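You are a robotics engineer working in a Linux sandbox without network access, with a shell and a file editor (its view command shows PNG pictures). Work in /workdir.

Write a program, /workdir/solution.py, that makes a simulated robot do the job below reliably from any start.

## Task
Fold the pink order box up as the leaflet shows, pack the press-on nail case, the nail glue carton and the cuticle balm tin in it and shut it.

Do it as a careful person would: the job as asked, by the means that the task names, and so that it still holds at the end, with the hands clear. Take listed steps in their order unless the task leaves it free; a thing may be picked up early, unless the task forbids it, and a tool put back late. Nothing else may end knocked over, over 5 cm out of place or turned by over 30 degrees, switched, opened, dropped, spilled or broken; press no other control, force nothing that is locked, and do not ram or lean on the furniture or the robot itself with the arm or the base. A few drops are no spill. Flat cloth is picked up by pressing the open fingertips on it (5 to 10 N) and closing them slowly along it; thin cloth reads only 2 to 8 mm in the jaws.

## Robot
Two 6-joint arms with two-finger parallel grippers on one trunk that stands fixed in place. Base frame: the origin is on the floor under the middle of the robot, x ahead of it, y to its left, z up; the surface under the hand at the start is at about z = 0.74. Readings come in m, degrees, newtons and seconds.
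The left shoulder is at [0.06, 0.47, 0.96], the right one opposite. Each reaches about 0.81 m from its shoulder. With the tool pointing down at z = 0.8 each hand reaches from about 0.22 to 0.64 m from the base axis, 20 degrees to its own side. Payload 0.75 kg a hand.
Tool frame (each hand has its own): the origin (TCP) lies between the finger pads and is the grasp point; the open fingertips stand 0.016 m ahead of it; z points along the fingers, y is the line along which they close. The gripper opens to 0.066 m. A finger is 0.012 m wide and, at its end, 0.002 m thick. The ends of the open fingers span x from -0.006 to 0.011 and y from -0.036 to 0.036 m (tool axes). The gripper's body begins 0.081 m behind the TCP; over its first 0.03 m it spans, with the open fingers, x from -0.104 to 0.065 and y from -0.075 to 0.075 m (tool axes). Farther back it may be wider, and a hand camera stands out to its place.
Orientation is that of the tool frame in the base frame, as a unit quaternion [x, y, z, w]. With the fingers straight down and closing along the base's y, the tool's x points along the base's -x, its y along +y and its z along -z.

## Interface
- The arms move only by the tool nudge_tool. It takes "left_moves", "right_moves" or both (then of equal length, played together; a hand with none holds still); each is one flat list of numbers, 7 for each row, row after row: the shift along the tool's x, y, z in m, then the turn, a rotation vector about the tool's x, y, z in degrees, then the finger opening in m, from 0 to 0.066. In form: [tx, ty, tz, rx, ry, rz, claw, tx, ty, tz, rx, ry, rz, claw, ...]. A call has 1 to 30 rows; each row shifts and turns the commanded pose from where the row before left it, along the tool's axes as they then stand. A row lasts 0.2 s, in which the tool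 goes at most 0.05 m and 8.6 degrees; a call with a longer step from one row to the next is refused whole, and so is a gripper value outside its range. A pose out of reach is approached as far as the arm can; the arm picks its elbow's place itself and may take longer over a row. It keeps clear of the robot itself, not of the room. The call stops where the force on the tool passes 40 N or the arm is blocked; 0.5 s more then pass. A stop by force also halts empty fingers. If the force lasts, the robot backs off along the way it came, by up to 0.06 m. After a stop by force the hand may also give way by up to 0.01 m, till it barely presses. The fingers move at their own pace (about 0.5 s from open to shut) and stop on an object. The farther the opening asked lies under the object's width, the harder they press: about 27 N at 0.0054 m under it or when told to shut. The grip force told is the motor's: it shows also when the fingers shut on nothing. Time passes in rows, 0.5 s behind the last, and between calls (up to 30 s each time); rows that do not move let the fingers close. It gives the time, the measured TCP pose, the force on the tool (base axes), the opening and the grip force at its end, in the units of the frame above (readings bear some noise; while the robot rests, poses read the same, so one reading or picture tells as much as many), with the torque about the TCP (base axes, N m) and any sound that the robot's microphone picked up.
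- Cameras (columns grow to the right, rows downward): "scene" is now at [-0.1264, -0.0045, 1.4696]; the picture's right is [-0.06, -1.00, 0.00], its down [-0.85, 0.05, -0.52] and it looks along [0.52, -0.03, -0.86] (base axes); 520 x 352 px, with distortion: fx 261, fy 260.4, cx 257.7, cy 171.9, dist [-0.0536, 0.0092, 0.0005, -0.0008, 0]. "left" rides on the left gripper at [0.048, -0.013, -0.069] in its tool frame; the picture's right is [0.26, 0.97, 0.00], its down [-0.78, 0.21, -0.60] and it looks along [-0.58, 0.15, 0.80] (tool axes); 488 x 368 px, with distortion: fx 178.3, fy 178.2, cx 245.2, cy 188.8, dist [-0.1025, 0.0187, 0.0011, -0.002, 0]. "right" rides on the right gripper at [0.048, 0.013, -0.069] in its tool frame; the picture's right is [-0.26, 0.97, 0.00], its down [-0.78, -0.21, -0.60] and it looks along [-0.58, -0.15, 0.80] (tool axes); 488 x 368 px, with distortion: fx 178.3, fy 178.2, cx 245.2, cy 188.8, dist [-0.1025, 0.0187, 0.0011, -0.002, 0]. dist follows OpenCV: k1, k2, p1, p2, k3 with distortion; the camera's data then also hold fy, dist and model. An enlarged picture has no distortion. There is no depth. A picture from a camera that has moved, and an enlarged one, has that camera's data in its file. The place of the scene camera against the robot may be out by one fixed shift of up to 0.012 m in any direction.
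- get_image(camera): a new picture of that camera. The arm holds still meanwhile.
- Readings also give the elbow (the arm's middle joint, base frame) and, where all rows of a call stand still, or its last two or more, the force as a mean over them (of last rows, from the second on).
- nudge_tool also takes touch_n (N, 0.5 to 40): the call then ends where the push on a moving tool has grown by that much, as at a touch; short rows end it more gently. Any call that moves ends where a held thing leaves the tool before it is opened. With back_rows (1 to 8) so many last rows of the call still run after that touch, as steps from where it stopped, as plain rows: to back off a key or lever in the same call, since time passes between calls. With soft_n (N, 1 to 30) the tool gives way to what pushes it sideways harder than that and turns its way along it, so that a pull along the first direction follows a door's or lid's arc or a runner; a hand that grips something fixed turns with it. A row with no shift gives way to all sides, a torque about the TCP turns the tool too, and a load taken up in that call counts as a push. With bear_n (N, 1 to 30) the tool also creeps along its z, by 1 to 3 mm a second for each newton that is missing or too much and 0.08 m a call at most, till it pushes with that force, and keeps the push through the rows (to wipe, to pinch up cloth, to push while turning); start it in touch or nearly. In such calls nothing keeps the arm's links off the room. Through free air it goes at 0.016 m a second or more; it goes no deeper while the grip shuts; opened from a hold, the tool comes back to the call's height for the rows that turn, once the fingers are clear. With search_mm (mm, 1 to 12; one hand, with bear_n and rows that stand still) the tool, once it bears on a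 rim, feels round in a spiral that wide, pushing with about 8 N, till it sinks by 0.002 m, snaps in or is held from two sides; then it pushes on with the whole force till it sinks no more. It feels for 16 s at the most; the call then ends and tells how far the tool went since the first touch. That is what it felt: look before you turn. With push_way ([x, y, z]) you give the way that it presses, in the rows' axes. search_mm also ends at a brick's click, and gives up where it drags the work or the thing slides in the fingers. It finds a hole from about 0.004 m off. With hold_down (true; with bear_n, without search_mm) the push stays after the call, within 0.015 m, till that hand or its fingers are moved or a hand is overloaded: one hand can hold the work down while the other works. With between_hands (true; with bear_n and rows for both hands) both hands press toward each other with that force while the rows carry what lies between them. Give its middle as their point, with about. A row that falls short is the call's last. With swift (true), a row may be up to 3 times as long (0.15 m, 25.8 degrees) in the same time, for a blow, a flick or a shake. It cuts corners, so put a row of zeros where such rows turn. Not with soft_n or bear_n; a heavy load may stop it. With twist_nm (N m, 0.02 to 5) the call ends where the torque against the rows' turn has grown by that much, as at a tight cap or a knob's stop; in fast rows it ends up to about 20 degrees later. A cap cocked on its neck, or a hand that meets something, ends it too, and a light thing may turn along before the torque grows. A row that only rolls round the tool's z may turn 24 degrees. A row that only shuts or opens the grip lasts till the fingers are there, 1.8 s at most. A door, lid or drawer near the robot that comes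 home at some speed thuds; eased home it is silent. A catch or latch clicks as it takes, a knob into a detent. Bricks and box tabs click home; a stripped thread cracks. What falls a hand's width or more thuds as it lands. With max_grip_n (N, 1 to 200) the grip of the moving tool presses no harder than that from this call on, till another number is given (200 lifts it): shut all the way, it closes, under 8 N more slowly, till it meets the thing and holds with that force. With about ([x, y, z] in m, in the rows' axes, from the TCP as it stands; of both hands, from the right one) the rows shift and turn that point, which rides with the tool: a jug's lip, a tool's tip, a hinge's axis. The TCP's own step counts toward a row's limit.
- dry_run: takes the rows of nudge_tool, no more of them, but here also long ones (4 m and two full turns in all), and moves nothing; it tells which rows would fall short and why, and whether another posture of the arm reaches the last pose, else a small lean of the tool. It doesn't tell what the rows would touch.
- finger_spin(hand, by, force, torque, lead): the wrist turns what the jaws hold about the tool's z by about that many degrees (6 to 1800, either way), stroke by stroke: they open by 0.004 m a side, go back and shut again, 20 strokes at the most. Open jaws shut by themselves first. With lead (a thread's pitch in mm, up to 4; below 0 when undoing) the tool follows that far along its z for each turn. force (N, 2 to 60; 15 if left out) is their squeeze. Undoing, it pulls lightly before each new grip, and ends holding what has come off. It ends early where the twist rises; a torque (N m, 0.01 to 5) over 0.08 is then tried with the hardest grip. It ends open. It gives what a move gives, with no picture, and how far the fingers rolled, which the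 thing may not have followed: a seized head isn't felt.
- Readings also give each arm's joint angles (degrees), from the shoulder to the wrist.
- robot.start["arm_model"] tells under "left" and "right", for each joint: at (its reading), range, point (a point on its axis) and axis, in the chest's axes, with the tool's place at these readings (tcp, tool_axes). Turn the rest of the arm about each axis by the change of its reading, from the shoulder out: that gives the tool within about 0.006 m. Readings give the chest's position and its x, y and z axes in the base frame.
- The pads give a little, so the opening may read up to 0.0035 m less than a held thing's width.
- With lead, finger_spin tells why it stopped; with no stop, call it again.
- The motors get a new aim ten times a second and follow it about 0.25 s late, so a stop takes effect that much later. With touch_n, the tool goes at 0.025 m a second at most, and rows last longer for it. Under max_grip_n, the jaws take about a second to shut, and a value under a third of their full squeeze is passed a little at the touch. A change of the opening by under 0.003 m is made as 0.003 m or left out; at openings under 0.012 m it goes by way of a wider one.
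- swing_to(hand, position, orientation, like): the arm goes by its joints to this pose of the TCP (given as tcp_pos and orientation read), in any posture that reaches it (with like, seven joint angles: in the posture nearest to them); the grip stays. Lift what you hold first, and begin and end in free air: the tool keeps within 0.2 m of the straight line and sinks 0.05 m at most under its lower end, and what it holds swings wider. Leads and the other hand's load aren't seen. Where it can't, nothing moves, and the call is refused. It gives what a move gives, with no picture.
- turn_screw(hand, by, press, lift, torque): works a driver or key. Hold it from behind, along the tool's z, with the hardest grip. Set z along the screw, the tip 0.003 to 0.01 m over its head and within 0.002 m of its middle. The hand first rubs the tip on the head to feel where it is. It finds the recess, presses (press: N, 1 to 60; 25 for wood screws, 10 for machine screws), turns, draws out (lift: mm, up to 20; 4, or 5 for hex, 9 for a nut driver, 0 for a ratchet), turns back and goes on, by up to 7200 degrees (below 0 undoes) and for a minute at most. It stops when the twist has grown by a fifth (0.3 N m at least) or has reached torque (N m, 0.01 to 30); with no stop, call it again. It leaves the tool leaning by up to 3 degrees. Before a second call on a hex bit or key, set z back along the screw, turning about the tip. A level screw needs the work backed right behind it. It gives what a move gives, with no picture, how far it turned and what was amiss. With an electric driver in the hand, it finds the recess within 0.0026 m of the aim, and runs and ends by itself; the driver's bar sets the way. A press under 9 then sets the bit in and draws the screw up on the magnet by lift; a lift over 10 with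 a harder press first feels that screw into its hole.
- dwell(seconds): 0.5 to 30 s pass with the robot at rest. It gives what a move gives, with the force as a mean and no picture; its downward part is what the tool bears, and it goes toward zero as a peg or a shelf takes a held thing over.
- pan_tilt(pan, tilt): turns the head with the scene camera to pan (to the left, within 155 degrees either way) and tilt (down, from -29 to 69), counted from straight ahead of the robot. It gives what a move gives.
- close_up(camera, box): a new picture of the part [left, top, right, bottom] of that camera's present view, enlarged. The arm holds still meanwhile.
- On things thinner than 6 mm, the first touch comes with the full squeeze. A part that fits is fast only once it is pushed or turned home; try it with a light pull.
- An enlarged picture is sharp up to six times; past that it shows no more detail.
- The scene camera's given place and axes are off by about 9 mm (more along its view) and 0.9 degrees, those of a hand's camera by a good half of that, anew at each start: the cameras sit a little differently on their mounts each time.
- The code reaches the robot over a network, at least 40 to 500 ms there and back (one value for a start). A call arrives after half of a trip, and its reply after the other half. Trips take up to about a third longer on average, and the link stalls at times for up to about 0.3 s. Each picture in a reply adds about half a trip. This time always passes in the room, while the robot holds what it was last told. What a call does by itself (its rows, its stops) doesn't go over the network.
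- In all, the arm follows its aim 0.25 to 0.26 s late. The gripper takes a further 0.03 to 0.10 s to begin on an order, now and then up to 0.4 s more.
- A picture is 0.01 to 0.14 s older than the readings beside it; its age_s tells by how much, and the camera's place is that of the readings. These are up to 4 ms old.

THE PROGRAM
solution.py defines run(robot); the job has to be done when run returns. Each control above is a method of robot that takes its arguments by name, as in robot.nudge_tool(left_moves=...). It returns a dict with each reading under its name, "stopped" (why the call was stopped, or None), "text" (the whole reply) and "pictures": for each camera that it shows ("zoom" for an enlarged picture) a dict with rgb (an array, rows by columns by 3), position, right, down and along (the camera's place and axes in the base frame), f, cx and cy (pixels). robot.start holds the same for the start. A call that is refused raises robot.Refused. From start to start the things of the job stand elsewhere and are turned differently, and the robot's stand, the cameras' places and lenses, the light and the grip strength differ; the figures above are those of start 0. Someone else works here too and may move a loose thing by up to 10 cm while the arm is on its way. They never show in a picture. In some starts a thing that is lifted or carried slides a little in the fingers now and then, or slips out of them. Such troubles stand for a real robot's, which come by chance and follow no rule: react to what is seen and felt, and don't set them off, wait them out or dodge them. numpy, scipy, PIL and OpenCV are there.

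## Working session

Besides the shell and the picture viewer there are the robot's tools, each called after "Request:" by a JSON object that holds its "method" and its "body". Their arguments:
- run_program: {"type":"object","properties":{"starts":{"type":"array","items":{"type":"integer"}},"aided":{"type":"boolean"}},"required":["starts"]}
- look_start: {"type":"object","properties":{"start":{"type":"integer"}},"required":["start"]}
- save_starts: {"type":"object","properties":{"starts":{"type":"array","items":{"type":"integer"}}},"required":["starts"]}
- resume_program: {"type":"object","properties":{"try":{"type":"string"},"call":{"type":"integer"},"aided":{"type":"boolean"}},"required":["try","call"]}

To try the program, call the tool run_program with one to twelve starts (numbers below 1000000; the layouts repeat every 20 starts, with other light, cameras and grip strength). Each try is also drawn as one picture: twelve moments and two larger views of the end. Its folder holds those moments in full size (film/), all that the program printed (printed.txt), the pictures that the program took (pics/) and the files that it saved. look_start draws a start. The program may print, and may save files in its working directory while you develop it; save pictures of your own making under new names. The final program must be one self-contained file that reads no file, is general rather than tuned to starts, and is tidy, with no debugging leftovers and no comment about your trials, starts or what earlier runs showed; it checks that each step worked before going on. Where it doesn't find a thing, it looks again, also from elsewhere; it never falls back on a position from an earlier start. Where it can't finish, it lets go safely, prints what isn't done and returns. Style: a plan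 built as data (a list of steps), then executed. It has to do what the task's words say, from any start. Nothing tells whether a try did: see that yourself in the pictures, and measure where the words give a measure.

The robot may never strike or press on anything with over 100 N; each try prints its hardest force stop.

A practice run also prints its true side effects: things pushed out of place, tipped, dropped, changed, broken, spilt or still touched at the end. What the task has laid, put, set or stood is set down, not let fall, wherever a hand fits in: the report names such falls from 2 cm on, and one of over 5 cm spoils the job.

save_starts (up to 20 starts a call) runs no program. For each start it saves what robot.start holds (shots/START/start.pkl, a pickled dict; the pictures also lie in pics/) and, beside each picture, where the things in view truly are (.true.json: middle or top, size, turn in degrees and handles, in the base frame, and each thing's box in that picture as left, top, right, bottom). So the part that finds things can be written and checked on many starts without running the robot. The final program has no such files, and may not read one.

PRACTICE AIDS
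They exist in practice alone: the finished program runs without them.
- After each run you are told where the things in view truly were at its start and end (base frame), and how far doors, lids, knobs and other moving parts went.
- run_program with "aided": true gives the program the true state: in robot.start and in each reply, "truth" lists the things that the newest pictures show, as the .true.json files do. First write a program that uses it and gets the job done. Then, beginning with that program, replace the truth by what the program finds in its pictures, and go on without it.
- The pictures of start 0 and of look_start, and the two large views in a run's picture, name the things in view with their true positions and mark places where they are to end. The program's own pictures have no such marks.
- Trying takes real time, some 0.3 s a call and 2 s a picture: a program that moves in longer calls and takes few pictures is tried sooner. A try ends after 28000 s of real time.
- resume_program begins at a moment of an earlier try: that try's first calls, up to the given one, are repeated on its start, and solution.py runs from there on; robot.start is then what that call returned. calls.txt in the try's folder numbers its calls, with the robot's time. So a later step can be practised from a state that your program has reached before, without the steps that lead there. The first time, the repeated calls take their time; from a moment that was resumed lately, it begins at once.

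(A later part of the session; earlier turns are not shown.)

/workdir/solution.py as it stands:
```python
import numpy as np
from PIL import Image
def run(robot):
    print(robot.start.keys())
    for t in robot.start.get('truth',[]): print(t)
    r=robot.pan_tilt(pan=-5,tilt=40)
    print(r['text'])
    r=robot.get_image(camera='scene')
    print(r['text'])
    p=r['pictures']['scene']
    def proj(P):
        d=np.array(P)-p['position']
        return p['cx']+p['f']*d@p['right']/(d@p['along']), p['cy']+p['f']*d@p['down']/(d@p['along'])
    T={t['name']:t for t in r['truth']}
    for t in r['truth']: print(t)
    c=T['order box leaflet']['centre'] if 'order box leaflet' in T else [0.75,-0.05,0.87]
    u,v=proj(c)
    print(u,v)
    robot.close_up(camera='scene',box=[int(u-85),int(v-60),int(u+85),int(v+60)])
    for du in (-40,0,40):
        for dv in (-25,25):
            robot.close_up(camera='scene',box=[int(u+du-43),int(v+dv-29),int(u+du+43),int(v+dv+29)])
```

```bash
cd /workdir; ls -R runs/002_start19 | head -60; head -c 3000 runs/002_start19/printed.txt
```

```text
runs/002_start19:
calls.txt
film
film.png
pics
printed.txt
solution.py

runs/002_start19/film:
00_0s.png
01_0s.png
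02_0s.png
03_2s.png
04_2s.png
05_2s.png
06_2s.png
07_2s.png
08_2s.png
09_3s.png
10_3s.png
11_3s.png

runs/002_start19/pics:
000_left.json
000_left.png
000_right.json
000_right.png
000_scene.json
000_scene.png
002_scene.json
002_scene.png
003_zoom.json
003_zoom.png
004_zoom.json
004_zoom.png
005_zoom.json
005_zoom.png
006_zoom.json
006_zoom.png
007_zoom.json
007_zoom.png
008_zoom.json
008_zoom.png
009_zoom.json
009_zoom.png
dict_keys(['stopped', 'text', 'time_s', 'left_tcp_pos', 'left_orientation', 'left_force', 'left_moment', 'left_opening', 'left_grasp_force', 'left_joint angles', 'left_elbow', 'right_tcp_pos', 'right_orientation', 'right_force', 'right_moment', 'right_opening', 'right_grasp_force', 'right_joint angles', 'right_elbow', 'chest position', 'chest axes', 'head pan, tilt', 'truth', 'pictures', 'arm_model'])
{'name': 'pink order box', 'centre': [0.359, 0.096, 0.741], 'size': [0.163, 0.133, 0.003], 'yaw': -107.0, 'tilt': 0, 'foot_top_z': [0.74, 0.743]}
{'name': 'press-on nail case', 'centre': [0.453, 0.309, 0.756], 'size': [0.08, 0.045, 0.017], 'yaw': -89.0, 'tilt': 0, 'foot_top_z': [0.748, 0.765]}
{'name': 'pink order box inside', 'top': [0.361, 0.095, 0.743], 'size': [0.136, 0.096], 'yaw': -107.0}
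{'name': 'nail glue carton', 'centre': [0.373, 0.308, 0.756], 'size': [0.07, 0.026, 0.017], 'yaw': -89.0, 'tilt': 0, 'foot_top_z': [0.748, 0.765]}
{'name': 'cuticle balm tin', 'centre': [0.298, 0.307, 0.756], 'size': [0.042, 0.042, 0.017], 'yaw': -89.0, 'tilt': 0, 'foot_top_z': [0.748, 0.765]}
{'name': 'pink order box right front ear', 'centre': [0.241, 0.021, 0.741], 'handles': [[0.22, 0.032, 0.741]], 'moves': 'turns', 'axis': [0.28, 0.96, 0.0], 'pivot': [0.268, 0.012, 0.741], 'now': -0.0, 'shut_open': [90.0, 0.0]}
{'name': 'pink order box right side', 'centre': [0.329, -0.005, 0.741], 'moves': 'turns', 'axis': [-0.96, 0.28, 0.0], 'pivot': [0.336, 0.018, 0.741], 'now': -0.0, 'shut_open': [90.0, 0.0]}
{'name': 'pink order box front wall', 'centre': [0.273, 0.121, 0.741], 'moves': 'turns', 'axis': [0.28, 0.96, 0.0], 'pivot': [0.295, 0.115, 0.741], 'now': -0.0, 'shut_open': [90.0, 0.0]}
{'name': 'pink order box wall top', 'centre': [0.247, 0.129, 0.741], 'moves': 'turns', 'axis': [0.28, 0.96, 0.0], 'pivot': [0.25, 0.128, 0.741], 'now': -0.0, 'shut_open': [90.0, 0.0]}
{'name': 'pink order box inner wall', 'centre': [0.221, 0.137, 0.741], 'handles': [[0.207, 0.141, 0.741]], 'moves': 'turns', 'axis': [0.28, 0.96, 0.0], 'pivot': [0.244, 0.13, 0.741], 'now': 0.0, 'shut_open': [90.0, 0.0]}
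{'name': 'pink order box right back ear', 'centre': [0.415, -0.03, 0.741], 'handles': [[0.436, -0.032, 0.741]], 'moves': 'turns', 'axis': [-0.28, -0.96, 0.0], 'pivot': [0.39, -0.024, 0.741], 'now': 0.0, 'shut_open': [90.0, 0.0]}
{'name': 'pink order box back wall', 'centre': [0.446, 0.07, 0.741], 'moves': 'turns', 'axis': [-0.28, -0.96, 0.0], 'pivot': [0.423, 0.077, 0.741], 'now': -0.0, 'shut_open': [90.0, 0.0]}
{'name': 'pink order box left front ear', 'centre': [0.3, 0.223, 0.741], 'handles': [[0.276, 0.22, 0.741]], 'moves': 'turns', 'axis': [0.28, 0.96, 0.0], 'pivot': [0.329, 0.215, 0.741], 'now': -0.0, 'shut_open': [90.0, 0.0]}
{'name': 'pink order box left side', 'centre': [0.389, 0.196, 0.741], 'moves': 'turns', 'axis': [0.96, -0.28, 0.0], 'pivot': [0.382, 0.174, 0.741], 'now': -0.0, 'shut_open': [90.0, 0.0]}
{'name': 'order board', 'centre': [0.373, 0.308, 0.744], 'size': [0
```

View /workdir/runs/002_start19/pics/003_zoom.png

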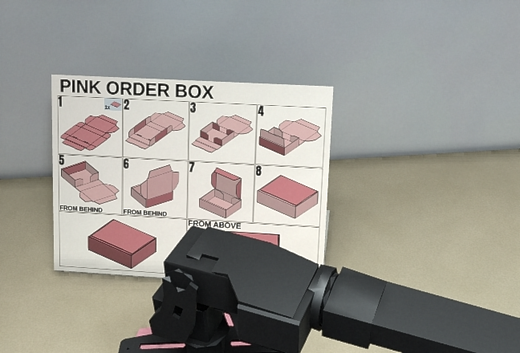

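View /workdir/runs/002_start19/film.png

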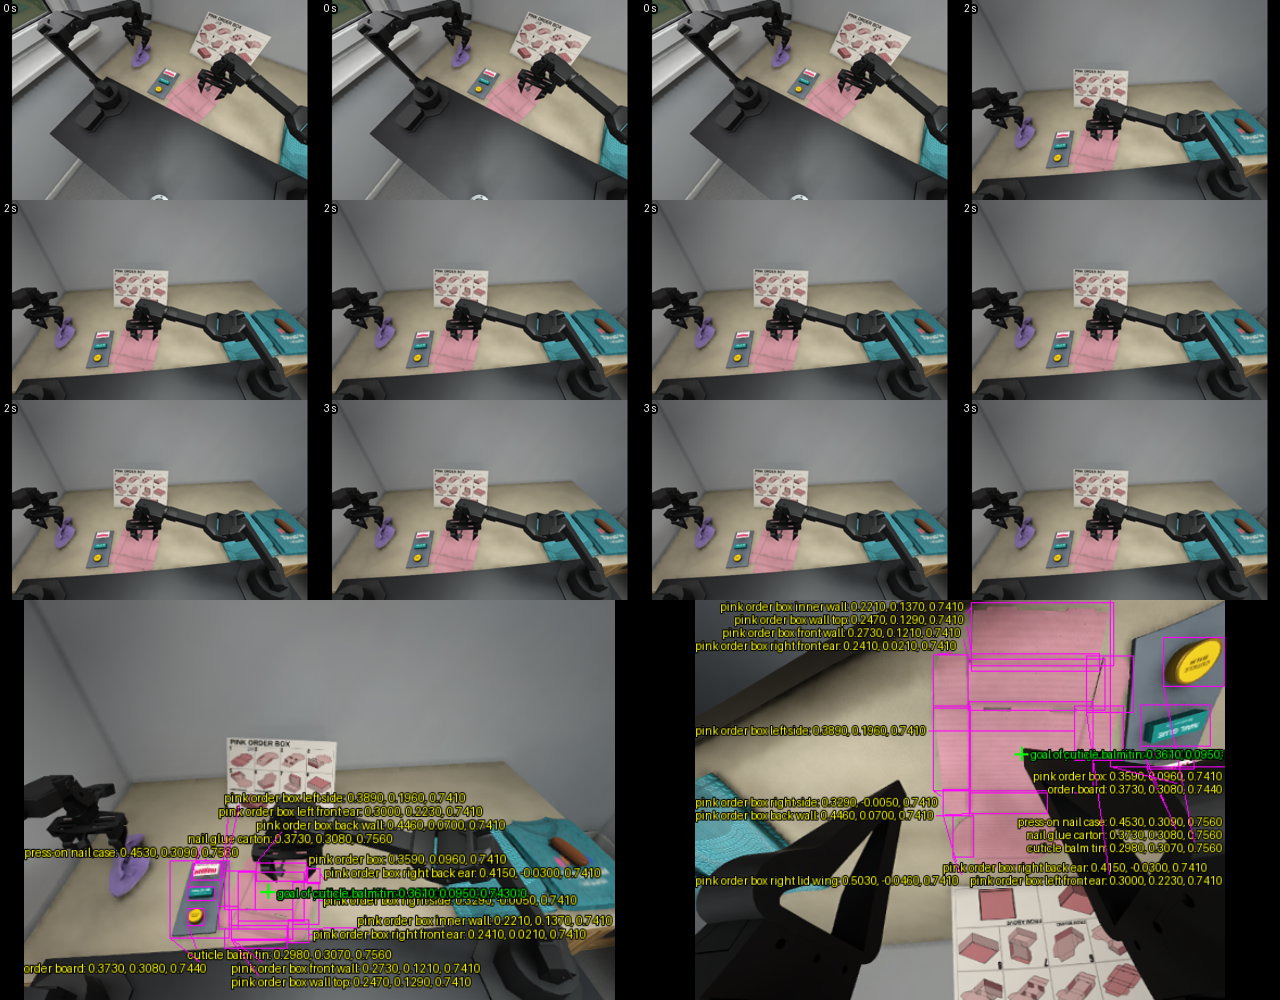

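```bash
cd /workdir; python3 -c "
from PIL import Image
im=Image.new('RGB',(3*520,2*352))
for i,n in enumerate([4,6,8,5,7,9]):
    a=Image.open(f'runs/002_start19/pics/00{n}_zoom.png'); print(a.size)
    im.paste(a,((i%3)*520,(i//3)*352))
im.save('v/a.png')
"; cat runs/002_start19/pics/003_zoom.json; cat runs/002_start19/calls.txt; grep -A22 "^time_s" runs/002_start19/printed.txt | head -24 | cut -c1-200
```

```text
(520, 353)
(520, 353)
(520, 353)
(520, 353)
(520, 353)
(520, 353)
{"position": [-0.1034, -0.009, 1.5004], "right": [-0.0867, -0.9962, 0.0], "down": [-0.6402, 0.0557, -0.7662], "along": [0.7633, -0.0664, -0.6426], "f": 701.2, "cx": 282.6, "cy": 223.6, "age_s": 0.012}1 1.5 s pan_tilt
2 1.6 s get_image
3 1.9 s close_up
4 2.1 s close_up
5 2.3 s close_up
6 2.5 s close_up
7 2.7 s close_up
8 2.9 s close_up
9 3.1 s close_up
time_s: 1.5
left_tcp_pos: [0.3564, 0.4641, 0.9942]
left_orientation: [0.002, 1.0, 0.0, -0.007]
left_force: [-2.3, 0.2, -0.7]
left_moment: [0.06, -0.08, 0.06]
left_opening: 0.0659
left_grasp_force: 0.1
left_joint angles: [1.1, -9.7, 0.0, 113.6, 0.0, 77.0, 0.9]
left_elbow: [0.068, 0.4698, 1.266]
right_tcp_pos: [0.2861, 0.0262, 0.9444]
right_orientation: [-0.002, 1.0, -0.008, -0.004]
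right_force: [-2.0, -3.1, -1.5]
right_moment: [0.15, 0.01, -0.02]
right_opening: 0.0659
right_grasp_force: 0.1
right_joint angles: [65.5, 43.3, 0.0, 45.4, 0.1, 92.3, 65.2]
right_elbow: [0.163, -0.243, 1.137]
chest position: [0.0001, -0.0, 0.96]
chest axes: [[1.0, 0.0, 0.0], [0.0, 1.0, 0.0], [0.0, 0.0, 1.0]]
head pan, tilt: [-5.0, 40.0]
taken
{'name': 'pink order box', 'centre': [0.359, 0.096, 0.741], 'size': [0.163, 0.133, 0.003], 'yaw': -107.0, 'tilt': 0, 'foot_top_z': [0.74, 0.743]}
{'name': 'press-on nail case', 'centre': [0.453, 0.309, 0.756], 'size': [0.08, 0.045, 0.017], 'yaw': -89.0, 'tilt': 0, 'foot_top_z': [0.748, 0.765]}
```

View /workdir/v/a.png

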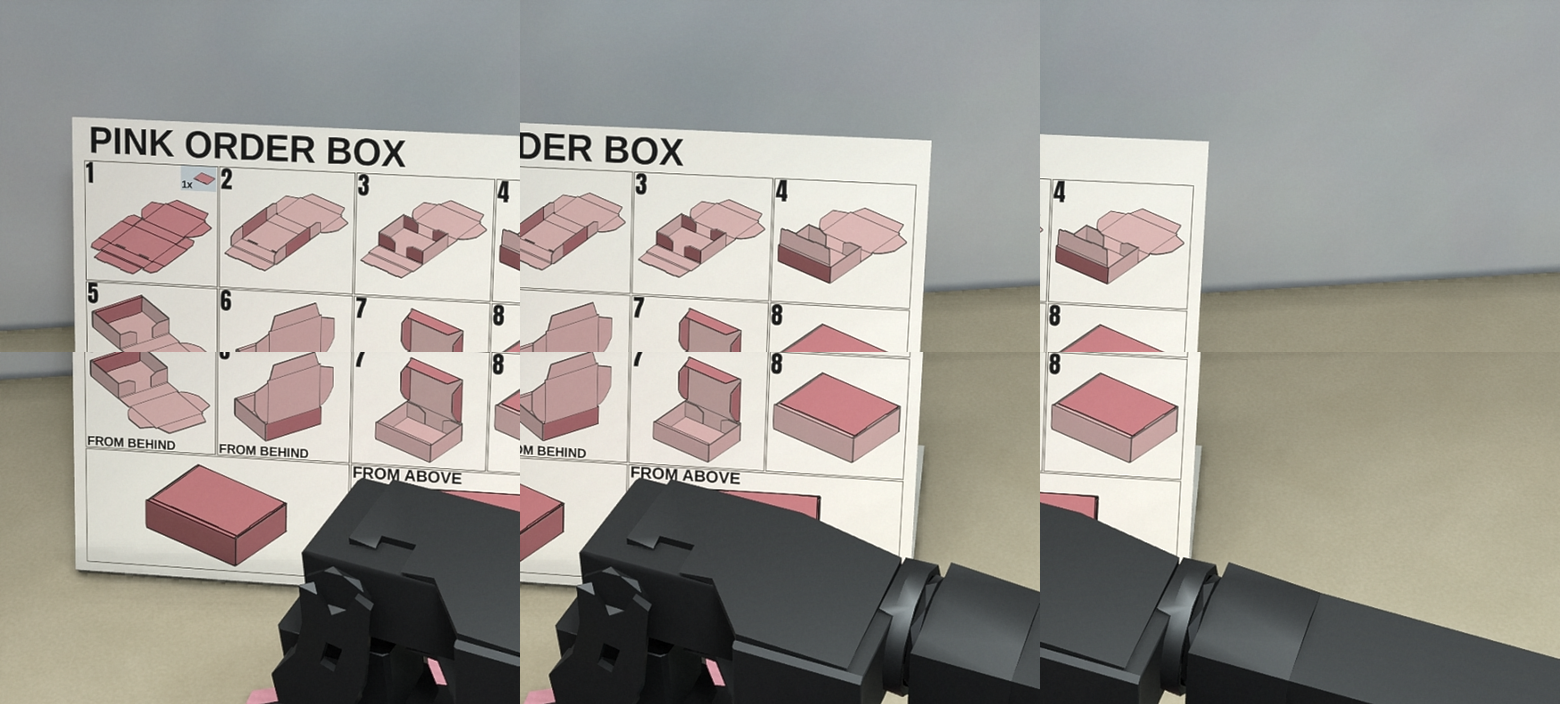

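```bash
cd /workdir; cat > geo.py <<'EOF'
import json,numpy as np,collections
acc=collections.defaultdict(list)
for i in range(20):
    T={}
    for c in ['scene','left','right']:
        for t in json.load(open(f'shots/{i}/pics/000_{c}.true.json'))['things']: T[t['name']]=t
    b=T['pink order box']; c=np.array(b['centre']); a=np.radians(b['yaw'])
    # refine yaw from the far pivots
    ps=[np.array(T[n]['pivot'])[:2]*s for n,s in (('pink order box lid flap',1),('pink order box lid',1)) if n in T]
    if ps:
        d=ps[0]-c[:2]; a=np.arctan2(d[1],d[0])-np.pi/2
    R=np.array([[np.cos(a),-np.sin(a),0],[np.sin(a),np.cos(a),0],[0,0,1]])
    for n,t in T.items():
        if n.startswith('pink'):
            for k in ('centre','pivot','top'):
                if k in t: acc[n,k].append(R.T@(np.array(t[k])-c))
            if 'handles' in t: acc[n,'handle'].append(R.T@(np.array(t['handles'][0])-c))
        elif 'centre' in t: acc[n,'centre'].append(R.T@(np.array(t['centre'])-c))
for k in sorted(acc):
    v=np.array(acc[k])*1000; print(k,len(v),v.mean(0).round(1),v.std(0).round(1))
EOF
python3 geo.py
mkdir -p dev; cat > dev/lib0.py <<'EOF'
import numpy as np
from scipy.spatial.transform import Rotation as Rot
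np.set_printoptions(precision=4,suppress=True,linewidth=160)
def down(yaw=0.):
    return Rot.from_euler('z',yaw,degrees=True).as_matrix()@np.diag([-1.,1,-1])
class Arms:
    def __init__(s,robot):
        s.r=robot; s.last=robot.start
        s.p={h:np.array(robot.start[h+'_tcp_pos']) for h in ('left','right')}
        s.R={h:Rot.from_quat(robot.start[h+'_orientation']).as_matrix() for h in ('left','right')}
        s.o={h:0.066 for h in ('left','right')}
    def meas(s,h):
        return np.array(s.last[h+'_tcp_pos']),Rot.from_quat(s.last[h+'_orientation']).as_matrix()
    def go(s,h,p,R=None,o=None,step=0.03,ang=7,hold=0,**kw):
        p=np.array(p,float); R=s.R[h] if R is None else R; o=s.o[h] if o is None else o
        rv=Rot.from_matrix(s.R[h].T@R).as_rotvec()
        n=max(1,int(np.ceil(max(np.linalg.norm(p-s.p[h])/step,np.degrees(np.linalg.norm(rv))/ang))))
        rows=[];Rc=s.R[h]
        for i in range(n):
            rows.append(list(Rc.T@(p-s.p[h])/n)+list(np.degrees(rv)/n)+[o]); Rc=Rc@Rot.from_rotvec(rv/n).as_matrix()
        rows+=[[0]*6+[o]]*hold
        for i in range(0,len(rows),30):
            s.last=s.r.nudge_tool(**{h+'_moves':[float(x) for r in rows[i:i+30] for x in r]},**kw)
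        s.p[h],s.R[h],s.o[h]=p,R,o
        pm,Rm=s.meas(h)
        print(h,'cmd',p,'err mm',((pm-p)*1000).round(1),'rot',np.degrees(Rot.from_matrix(Rm@R.T).as_rotvec()).round(1),'F',s.last[h+'_force'],'stop',s.last['stopped'],'t',s.last['time_s'],list(s.last.get('pictures',{})))
        return s.last
EOF
cat dev/lib0.py > solution.py; cat >> solution.py <<'EOF'
def run(robot):
    A=Arms(robot)
    r=A.go('right',[0.36,-0.3,1.0],down(0)); print(r['text'])
    for k in range(3): A.go('right',[0.36,-0.3,1.0],down(0))
    A.go('right',[0.36,-0.3,0.9],down(0))
    A.go('right',[0.36,-0.3,0.9],down(0))
    for k in range(6): A.go('right',A.p['right']+[0.002,0,0])
    for k in range(6): A.go('right',A.p['right']+[-0.002,0,0])
    for k in range(6): A.go('right',A.p['right']+[0,0,0.002])
    for k in range(6): A.go('right',A.p['right']+[0,0,-0.002])
    robot.pan_tilt(pan=10,tilt=56)
    robot.get_image(camera='scene')
    robot.close_up(camera='scene',box=[180,100,340,210])
    Ry=lambda a:Rot.from_euler('y',a,degrees=True).as_matrix()
    A.go('right',[0.48,0.05,0.92],Rot.from_euler('z',-17,degrees=True).as_matrix()@Ry(-35)@down(0))
    robot.get_image(camera='right')
    A.go('right',[0.52,0.0,0.90],Rot.from_euler('z',0,degrees=True).as_matrix()@Ry(-55)@down(0))
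    robot.get_image(camera='right')
    robot.get_image(camera='scene')
    for u in (164,244,324):
        for v in (60,130):
            robot.close_up(camera='right',box=[u-60,v-45,u+60,v+45])
EOF
```

```text
('cuticle balm tin', 'centre') 20 [-216.6 -111.6   15. ] [35.1 63.4  0. ]
('nail glue carton', 'centre') 20 [-221.3  -38.8   15. ] [20.8 65.1  0. ]
('order board', 'centre') 10 [-220.1  -37.1    3. ] [21.6 68.2  0. ]
('order box leaflet', 'centre') 2 [ 36.  402.1 132. ] [1.  5.8 0. ]
('pink order box', 'centre') 20 [0. 0. 0.] [0. 0. 0.]
('pink order box back wall', 'centre') 20 [-0.1 90.3  0. ] [0.4 0.5 0. ]
('pink order box back wall', 'pivot') 20 [-0.  66.6  0. ] [0.4 0.5 0. ]
('pink order box front wall', 'centre') 16 [  0.1 -90.1   0. ] [0.7 0.4 0. ]
('pink order box front wall', 'pivot') 16 [  0.  -66.6   0. ] [0.5 0.4 0. ]
('pink order box inner wall', 'centre') 15 [  -0.  -143.6    0. ] [0.6 0.5 0. ]
('pink order box inner wall', 'handle') 15 [ 1.000e-01 -1.587e+02  0.000e+00] [0.7 0.5 0. ]
('pink order box inner wall', 'pivot') 15 [  -0.  -120.4    0. ] [0.6 0.4 0. ]
('pink order box inside', 'top') 20 [-0.1  1.8  2. ] [0.3 0.5 0. ]
('pink order box left back ear', 'centre') 15 [-105.    89.8    0. ] [0.4 0.4 0. ]
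('pink order box left back ear', 'handle') 15 [-95.7 109.9   0. ] [0.5 0.5 0. ]
('pink order box left back ear', 'pivot') 15 [-105.8   63.2    0. ] [0.3 0.3 0. ]
('pink order box left front ear', 'centre') 18 [-105.   -92.5    0. ] [0.5 0.5 0. ]
('pink order box left front ear', 'handle') 18 [ -95.6 -115.3    0. ] [0.7 0.5 0. ]
('pink order box left front ear', 'pivot') 18 [-105.8  -63.1    0. ] [0.6 0.5 0. ]
('pink order box left lid wing', 'centre') 9 [-94.4 178.4   0. ] [0.5 0.4 0. ]
('pink order box left lid wing', 'handle') 9 [-107.9  189.2    0. ] [0.4 0.4 0. ]
('pink order box left lid wing', 'pivot') 9 [-77.1 175.5   0. ] [0.4 0.4 0. ]
('pink order box left side', 'centre') 18 [-105.2    0.     0. ] [0.4 0.4 0. ]
('pink order box left side', 'pivot') 18 [-81.6  -0.1   0. ] [0.3 0.5 0. ]
('pink order box lid', 'centre') 16 [ -0.  175.3   0. ] [0.5 0.4 0. ]
('pink order box lid', 'pivot') 16 [ -0.  113.8   0. ] [0.3 0.5 0. ]
('pink order box lid flap', 'centre') 8 [1.000e-01 2.557e+02 0.000e+00] [0.3 0.3 0. ]
('pink order box lid flap', 'handle') 8 [ -0.  267.7   0. ] [0.5 0.3 0. ]
('pink order box lid flap', 'pivot') 8 [  0.  236.5   0. ] [0.  0.4 0. ]
('pink order box right back ear', 'centre') 19 [105.   89.8   0. ] [0.4 0.5 0. ]
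('pink order box right back ear', 'handle') 19 [100.6 109.8   0. ] [0.4 0.6 0. ]
('pink order box right back ear', 'pivot') 19 [105.6  63.3   0. ] [0.3 0.7 0. ]
('pink order box right front ear', 'centre') 10 [105.  -92.3   0. ] [0.7 0.8 0. ]
('pink order box right front ear', 'handle') 10 [ 100.8 -115.2    0. ] [0.7 0.7 0. ]
('pink order box right front ear', 'pivot') 10 [105.8 -63.3   0. ] [0.6 0.8 0. ]
('pink order box right lid wing', 'centre') 12 [ 94.5 178.2   0. ] [0.4 0.5 0. ]
('pink order box right lid wing', 'handle') 12 [107.9 189.    0. ] [0.4 0.5 0. ]
('pink order box right lid wing', 'pivot') 12 [ 76.8 175.4   0. ] [0.4 0.5 0. ]
('pink order box right side', 'centre') 18 [1.051e+02 1.000e-01 0.000e+00] [0.4 0.6 0. ]
('pink order box right side', 'pivot') 18 [81.4 -0.1  0. ] [0.4 0.5 0. ]
('pink order box wall top', 'centre') 14 [ 1.000e-01 -1.171e+02  0.000e+00] [0.7 0.4 0. ]
('pink order box wall top', 'pivot') 14 [  -0.  -113.6    0. ] [0.6 0.4 0. ]
('press-on nail case', 'centre') 20 [-226.1   38.7   15. ] [15.2 66.8  0. ]
```

Request:
{"method": "run_program", "body": {"starts": [19]}}

```text
start 19: the program ran to its end; ended at 37 s after 44 calls; force stops 0; side effects: none; picture: runs/003_start19/film.png
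truly, at the start (base frame, m): pink order box middle [0.359, 0.096, 0.741], turned -107.0 degrees; press-on nail case middle [0.453, 0.309, 0.756], turned -89.0 degrees; pink order box inside top [0.361, 0.095, 0.743], turned -107.0 degrees; nail glue carton middle [0.373, 0.308, 0.756], turned -89.0 degrees; cuticle balm tin middle [0.298, 0.307, 0.756], turned -89.0 degrees; pink order box right front ear middle [0.241, 0.021, 0.741], turned to -0.0 degrees (shut 90.0, open 0.0); pink order box right side middle [0.329, -0.005, 0.741], turned to -0.0 degrees (shut 90.0, open 0.0); pink order box front wall middle [0.273, 0.121, 0.741], turned to -0.0 degrees (shut 90.0, open 0.0); pink order box wall top middle [0.247, 0.129, 0.741], turned to -0.0 degrees (shut 90.0, open 0.0); pink order box inner wall middle [0.221, 0.137, 0.741], turned to 0.0 degrees (shut 90.0, open 0.0); pink order box right back ear middle [0.415, -0.03, 0.741], turned to 0.0 degrees (shut 90.0, open 0.0); pink order box back wall middle [0.446, 0.07, 0.741], turned to -0.0 degrees (shut 90.0, open 0.0); pink order box left front ear middle [0.3, 0.223, 0.741], turned to -0.0 degrees (shut 90.0, open 0.0); pink order box left side middle [0.389, 0.196, 0.741], turned to -0.0 degrees (shut 90.0, open 0.0); order board middle [0.373, 0.308, 0.744], turned -89.0 degrees; pink order box right lid wing middle [0.503, -0.046, 0.741], turned to 0.0 degrees (shut 90.0, open 0.0)
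truly, at the end (base frame, m): pink order box middle [0.359, 0.096, 0.741], turned -107.0 degrees; press-on nail case middle [0.453, 0.309, 0.756], turned -89.0 degrees; pink order box inside top [0.361, 0.095, 0.743], turned -107.0 degrees; nail glue carton middle [0.373, 0.308, 0.756], turned -89.0 degrees; cuticle balm tin middle [0.298, 0.307, 0.756], turned -89.0 degrees; pink order box right lid wing middle [0.503, -0.046, 0.741], turned to 0.0 degrees (shut 90.0, open 0.0); pink order box right back ear middle [0.415, -0.03, 0.741], turned to 0.0 degrees (shut 90.0, open 0.0); pink order box lid middle [0.527, 0.046, 0.741], turned to -0.0 degrees (shut 90.0, open 0.0); pink order box lid flap middle [0.604, 0.023, 0.741], turned to 0.0 degrees (shut 90.0, open 0.0); pink order box back wall middle [0.446, 0.07, 0.741], turned to -0.0 degrees (shut 90.0, open 0.0); pink order box right side middle [0.329, -0.005, 0.741], turned to -0.0 degrees (shut 90.0, open 0.0); pink order box left lid wing middle [0.557, 0.136, 0.741], turned to 0.0 degrees (shut 90.0, open 0.0); pink order box left back ear middle [0.475, 0.171, 0.741], turned to 0.0 degrees (shut 90.0, open 0.0); order board middle [0.373, 0.308, 0.744], turned -89.0 degrees; order box leaflet middle [0.785, 0.063, 0.873], turned -101.0 degrees; pink order box left side middle [0.389, 0.196, 0.741], turned to -0.0 degrees (shut 90.0, open 0.0)
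truly, parts that move: pink order box right front ear turns from 90 (shut) to 0 (open) degrees: -0 at the start, -0 to -0 on the way, -0 at the end; pink order box right side turns from 90 (shut) to 0 (open) degrees: -0 at the start, -0 to -0 on the way, -0 at the end; pink order box front wall turns from 90 (shut) to 0 (open) degrees: -0 at the start, -0 to -0 on the way, -0 at the end; pink order box wall top turns from 90 (shut) to 0 (open) degrees: -0 at the start, -0 to -0 on the way, -0 at the end; pink order box inner wall turns from 90 (shut) to 0 (open) degrees: 0 at the start, 0 to 0 on the way, 0 at the end; pink order box right back ear turns from 90 (shut) to 0 (open) degrees: 0 at the start, 0 to 0 on the way, 0 at the end; pink order box back wall turns from 90 (shut) to 0 (open) degrees: -0 at the start, -0 to -0 on the way, -0 at the end; pink order box left front ear turns from 90 (shut) to 0 (open) degrees: -0 at the start, -0 to -0 on the way, -0 at the end
one t 11.2 []
right cmd [ 0.37 -0.3   0.9 ] err mm [-3.8  1.1 -1.5] rot [1.  0.  0.2] F [-5.6, -3.4, -1.5] stop None t 12.1 []
right cmd [ 0.372 -0.3    0.9  ] err mm [-4.   1.6 -0.7] rot [1.  0.  0.2] F [-6.1, -3.0, -0.7] stop None t 12.9 []
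right cmd [ 0.37 -0.3   0.9 ] err mm [-1.8  1.4 -0.6] rot [1.  0.  0.2] F [-1.9, -0.7, -1.0] stop None t 13.8 []
right cmd [ 0.368 -0.3    0.9  ] err mm [ 0.2  1.3 -0.6] rot [1.  0.  0.2] F [4.2, 3.8, 0.2] stop None t 14.6 []
right cmd [ 0.366 -0.3    0.9  ] err mm [ 0.8  1.  -1.5] rot [0.9 0.2 0.1] F [5.4, 2.0, -1.5] stop None t 15.5 []
right cmd [ 0.364 -0.3    0.9  ] err mm [ 0.2  0.2 -3.8] rot [0.6 0.6 0.1] F [7.1, 4.2, -1.5] stop None t 16.3 []
right cmd [ 0.362 -0.3    0.9  ] err mm [ 0.5  0.2 -3.4] rot [0.7 0.6 0.1] F [6.5, 3.6, -1.7] stop None t 17.2 []
right cmd [ 0.36 -0.3   0.9 ] err mm [ 0.   0.1 -4.1] rot [0.6 0.7 0.1] F [7.1, 3.4, -1.3] stop None t 18.0 []
right cmd [ 0.36  -0.3    0.902] err mm [ 0.1  0.4 -4.6] rot [0.7 0.5 0.1] F [6.0, 3.6, -2.9] stop None t 18.9 []
right cmd [ 0.36  -0.3    0.904] err mm [-1.6 -0.3 -4.9] rot [0.6 0.8 0.1] F [3.9, 1.8, -4.3] stop None t 19.7 []
right cmd [ 0.36  -0.3    0.906] err mm [-2.5 -0.2 -6.2] rot [0.5 0.9 0. ] F [1.3, 0.9, -4.6] stop None t 20.6 []
right cmd [ 0.36  -0.3    0.908] err mm [-3.3 -0.7 -7.3] rot [0.5 1.1 0. ] F [1.6, 0.9, -5.2] stop None t 21.4 []
right cmd [ 0.36 -0.3   0.91] err mm [-3.4 -0.4 -7.2] rot [0.5 1.1 0. ] F [-0.7, 0.9, -4.3] stop None t 22.2 []
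right cmd [ 0.36  -0.3    0.912] err mm [-3.3 -0.5 -8. ] rot [0.5 1.1 0. ] F [1.4, 0.5, -5.5] stop None t 23.1 []
right cmd [ 0.36 -0.3   0.91] err mm [-3.2 -0.4 -5.7] rot [0.3 1.  0. ] F [0.5, 0.7, -3.5] stop None t 23.9 []
right cmd [ 0.36  -0.3    0.908] err mm [-2.   0.3 -3.6] rot [0.6 0.7 0. ] F [4.2, 2.0, -0.8] stop None t 24.8 []
right cmd [ 0.36  -0.3    0.906] err mm [-1.   0.8 -1.6] rot [0.8 0.3 0. ] F [3.1, 1.6, -0.3] stop None t 25.6 []
right cmd [ 0.36  -0.3    0.904] err mm [0.1 1.4 0.5] rot [0.9 0.1 0. ] F [3.3, 1.7, 3.2] stop None t 26.5 []
right cmd [ 0.36  -0.3    0.902] err mm [0.5 1.7 1.8] rot [ 1.1 -0.1  0. ] F [2.8, 1.5, 1.8] stop None t 27.3 []
right cmd [ 0.36 -0.3   0.9 ] err mm [0.6 1.6 2.7] rot [ 1.1 -0.2  0. ] F [1.6, 0.6, 3.2] stop None t 28.2 []
right cmd [0.48 0.05 0.92] err mm [-16.4 -40.3  -0.9] rot [1.2 4.5 2.2] F [-3.9, -6.1, 0.6] stop None t 33.1 []
right cmd [0.52 0.   0.9 ] err mm [-16.2 -41.7 -20.3] rot [0.3 5.5 1.3] F [7.2, 10.2, -3.8] stop None t 34.9 []
```

```bash
cd /workdir; head -32 runs/003_start19/printed.txt | cut -c1-220; ls runs/003_start19/pics | grep png
cat > mont.py <<'EOF'
import sys
from PIL import Image, ImageDraw
out=sys.argv[1]; cols=int(sys.argv[2]); fs=sys.argv[3:]
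ims=[Image.open(f).convert('RGB') for f in fs]
w=max(i.size[0] for i in ims); h=max(i.size[1] for i in ims)
rows=(len(ims)+cols-1)//cols
im=Image.new('RGB',(cols*w,rows*h))
for k,(i,f) in enumerate(zip(ims,fs)):
    im.paste(i,((k%cols)*w,(k//cols)*h)); ImageDraw.Draw(im).text(((k%cols)*w+3,(k//cols)*h+3),f.split('/')[-1][:-4],fill=(255,255,0))
im.save(out)
EOF
python3 mont.py v/a.png 3 $(ls runs/003_start19/pics/*.png | tail -n +4)
```

```text
right cmd [ 0.36 -0.3   1.  ] err mm [ 0.9  2.4 -4.7] rot [0.7 0.3 0. ] F [7.2, 3.2, 0.8] stop None t 3.0 []
time_s: 3.0
left_tcp_pos: [0.3565, 0.464, 0.9943]
left_orientation: [0.002, 1.0, 0.0, -0.007]
left_force: [-3.2, 0.3, -0.9]
left_moment: [0.05, -0.07, 0.06]
left_opening: 0.0659
left_grasp_force: 0.1
left_joint angles: [1.1, -9.7, 0.0, 113.5, 0.0, 77.0, 0.9]
left_elbow: [0.068, 0.4698, 1.266]
right_tcp_pos: [0.3609, -0.2976, 0.9953]
right_orientation: [0.0, 1.0, 0.006, -0.003]
right_force: [7.2, 3.2, 0.8]
right_moment: [0.02, -0.2, -0.02]
right_opening: 0.0659
right_grasp_force: 0.2
right_joint angles: [29.4, -1.0, 0.0, 103.7, 0.8, 77.3, 29.2]
right_elbow: [0.1069, -0.443, 1.261]
right joints allow a turn about the tool's z of: [140.0, -200.0]
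chest position: [0.0001, -0.0, 0.96]
chest axes: [[1.0, 0.0, 0.0], [0.0, 1.0, 0.0], [0.0, 0.0, 1.0]]
head pan, tilt: [31.0, 58.3]
right cmd [ 0.36 -0.3   1.  ] err mm [ 0.6  2.5 -4.8] rot [0.7 0.5 0. ] F [6.5, 3.9, 0.1] stop None t 3.9 []
right cmd [ 0.36 -0.3   1.  ] err mm [ 0.5  2.4 -4.8] rot [0.7 0.5 0. ] F [5.8, 3.3, 0.4] stop None t 4.7 []
right cmd [ 0.36 -0.3   1.  ] err mm [ 0.4  2.3 -4.8] rot [0.7 0.5 0. ] F [4.9, 3.5, 0.5] stop None t 5.5 []
right cmd [ 0.36 -0.3   0.9 ] err mm [2.3 2.3 2.4] rot [ 1.1 -0.3  0. ] F [1.8, 0.3, 3.3] stop None t 7.0 []
right cmd [ 0.36 -0.3   0.9 ] err mm [2.3 2.3 2. ] rot [ 1.1 -0.3  0. ] F [0.7, 0.8, 2.5] stop None t 7.8 []
right cmd [ 0.362 -0.3    0.9  ] err mm [-0.2  2.1  0.9] rot [ 1.1 -0.2  0.1] F [-1.9, -0.9, 2.8] stop None t 8.7 []
right cmd [ 0.364 -0.3    0.9  ] err mm [-2.   1.6 -0.1] rot [1.  0.  0.1] F [-3.5, -1.5, 1.3] stop None t 9.6 []
right cmd [ 0.366 -0.3    0.9  ] err mm [-3.4  1.  -1.2] rot [0.9 0.1 0.1] F [-5.4, -4.1, -0.4] stop None t 10.4 []
right cmd [ 0.368 -0.3    0.9  ] err mm [-3.7  0.6 -1. ] rot [1.  0.  0.2] F [-5.8, -2.6, -2.1] stop None t 11.2 []
right cmd [ 0.37 -0.3   0.9 ] err mm [-3.8  1.1 -1.5] rot [1.  0.  0.2] F [-5.6, -3.4, -1.5] stop None t 12.1 []
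000_left.png
000_right.png
000_scene.png
037_scene.png
038_zoom.png
040_right.png
043_right.png
044_scene.png
045_zoom.png
046_zoom.png
047_zoom.png
048_zoom.png
049_zoom.png
050_zoom.png
```

View /workdir/v/a.png

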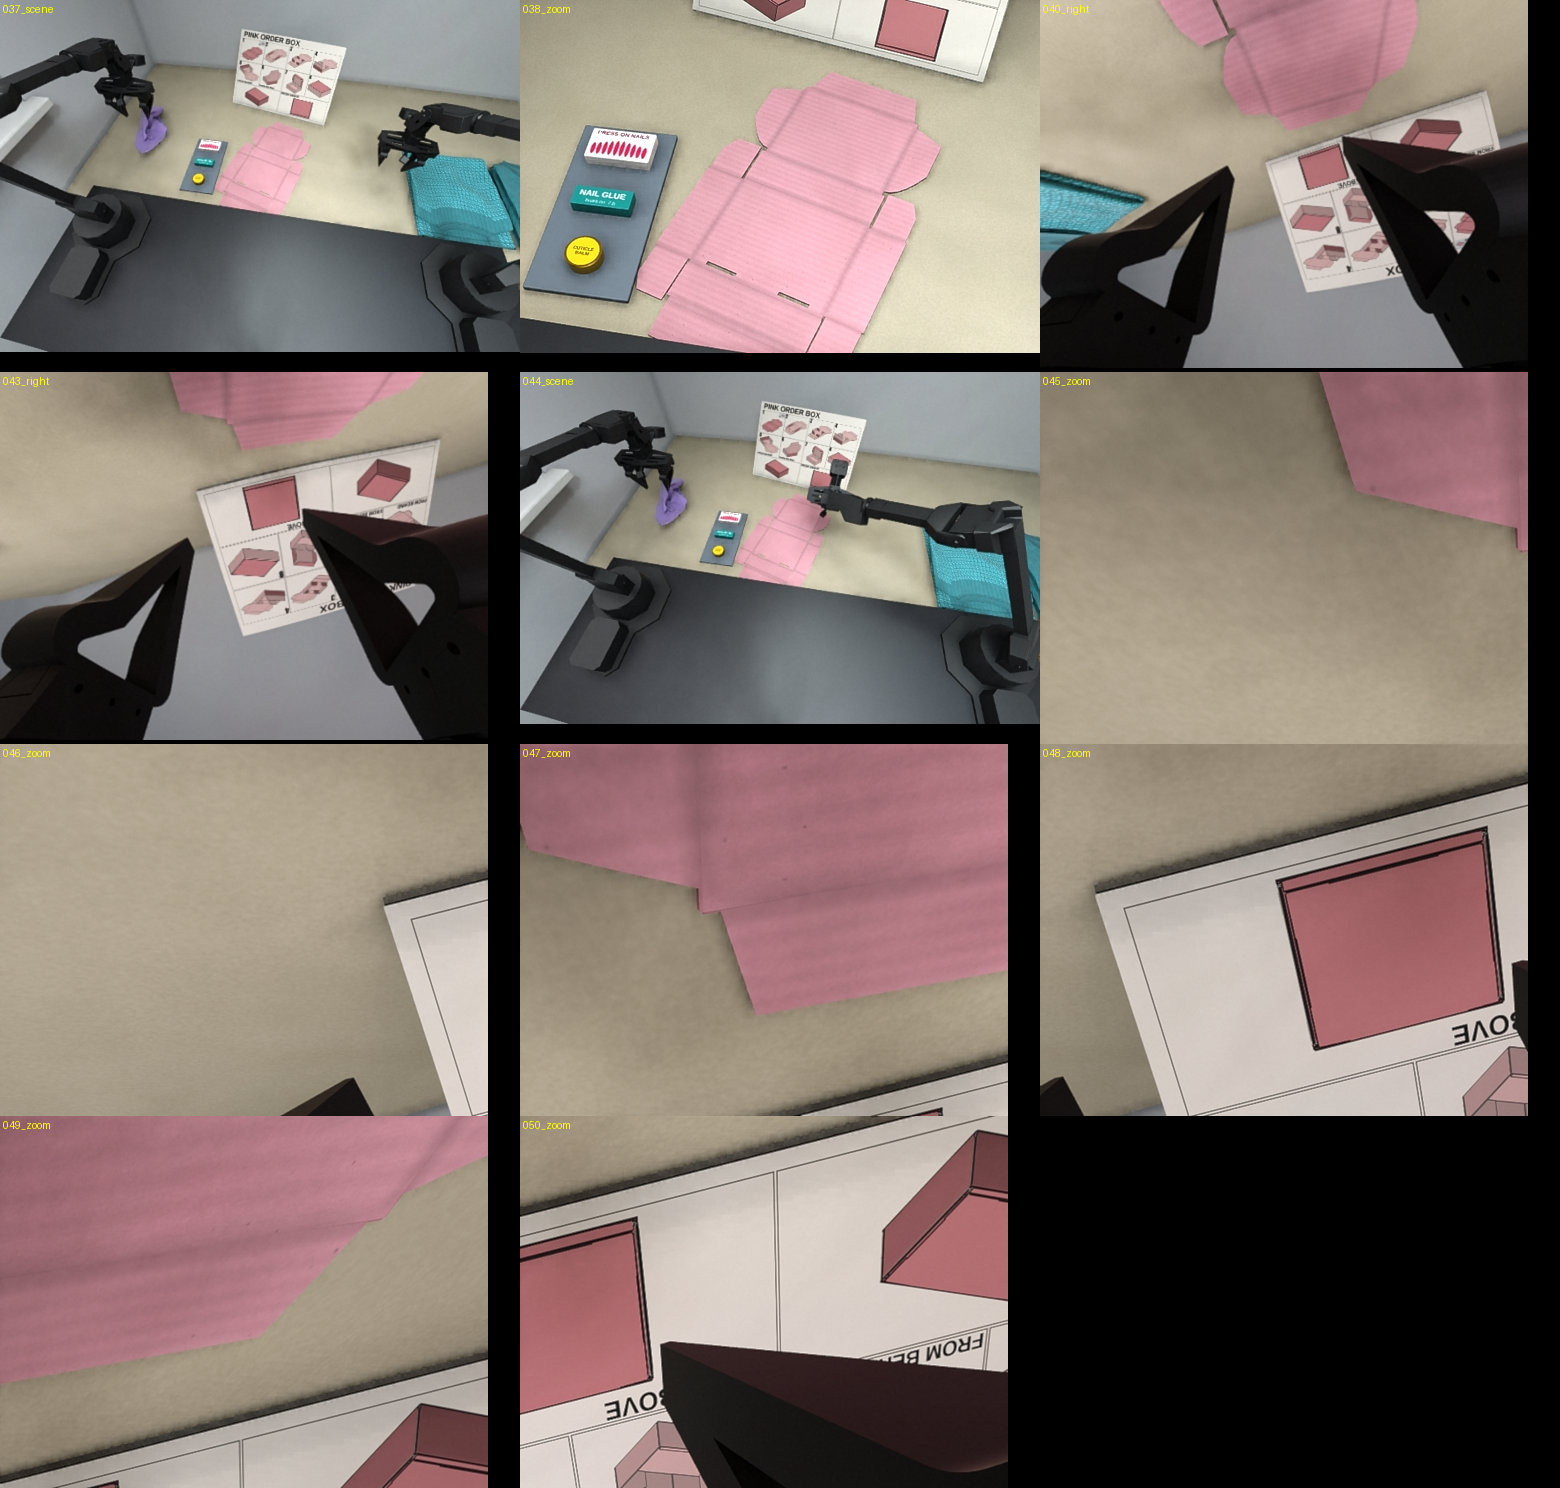

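```bash
cd /workdir; cat > top.py <<'EOF'
import pickle,cv2,numpy as np
def proj(p,P):
    d=P-p['position']; z=d@p['along']; x=d@p['right']/z; y=d@p['down']/z
    if 'dist' in p:
        k1,k2,p1,p2,k3=p['dist']; r2=x*x+y*y; g=1+k1*r2+k2*r2*r2
        x,y=x*g+2*p1*x*y+p2*(r2+2*x*x), y*g+p1*(r2+2*y*y)+2*p2*x*y
    return np.stack([p['cx']+p['f']*x,p['cy']+p.get('fy',p['f'])*y],-1)
S=400
tiles=[]
for i in [0,1,2,3,7,10,11,13,16,17,18,19]:
    s=pickle.load(open(f'shots/{i}/start.pkl','rb')); p=s['pictures']['scene']
    X,Y=np.meshgrid(0.85-np.arange(340)/S,0.4-np.arange(390)/S,indexing='ij')
    uv=proj(p,np.stack([X,Y,np.full_like(X,0.742)],-1)).astype(np.float32)
    im=cv2.remap(p['rgb'],uv[...,0],uv[...,1],cv2.INTER_CUBIC)
    px=lambda x,y:(int((0.4-y)*S),int((0.85-x)*S))
    for sy,c in((0.47,(0,255,0)),(-0.47,(0,128,255))):
        for r in (0.59,0.69): cv2.circle(im,px(0.06,sy),int(r*S),c,1)
    cv2.line(im,px(0,0),px(0.85,0),(255,255,255),1)
    for x in (0.1,0.2,0.3,0.4,0.5,0.6): cv2.line(im,px(x,0.01),px(x,-0.01),(255,255,255),1)
    cv2.putText(im,str(i),(5,20),0,0.7,(255,255,0),2)
    tiles.append(im)
im=np.vstack([np.hstack(tiles[r*4:r*4+4]) for r in range(3)])
cv2.imwrite('v/a.png',im[...,::-1])
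EOF
python3 top.py
```

```text
(no output)
```

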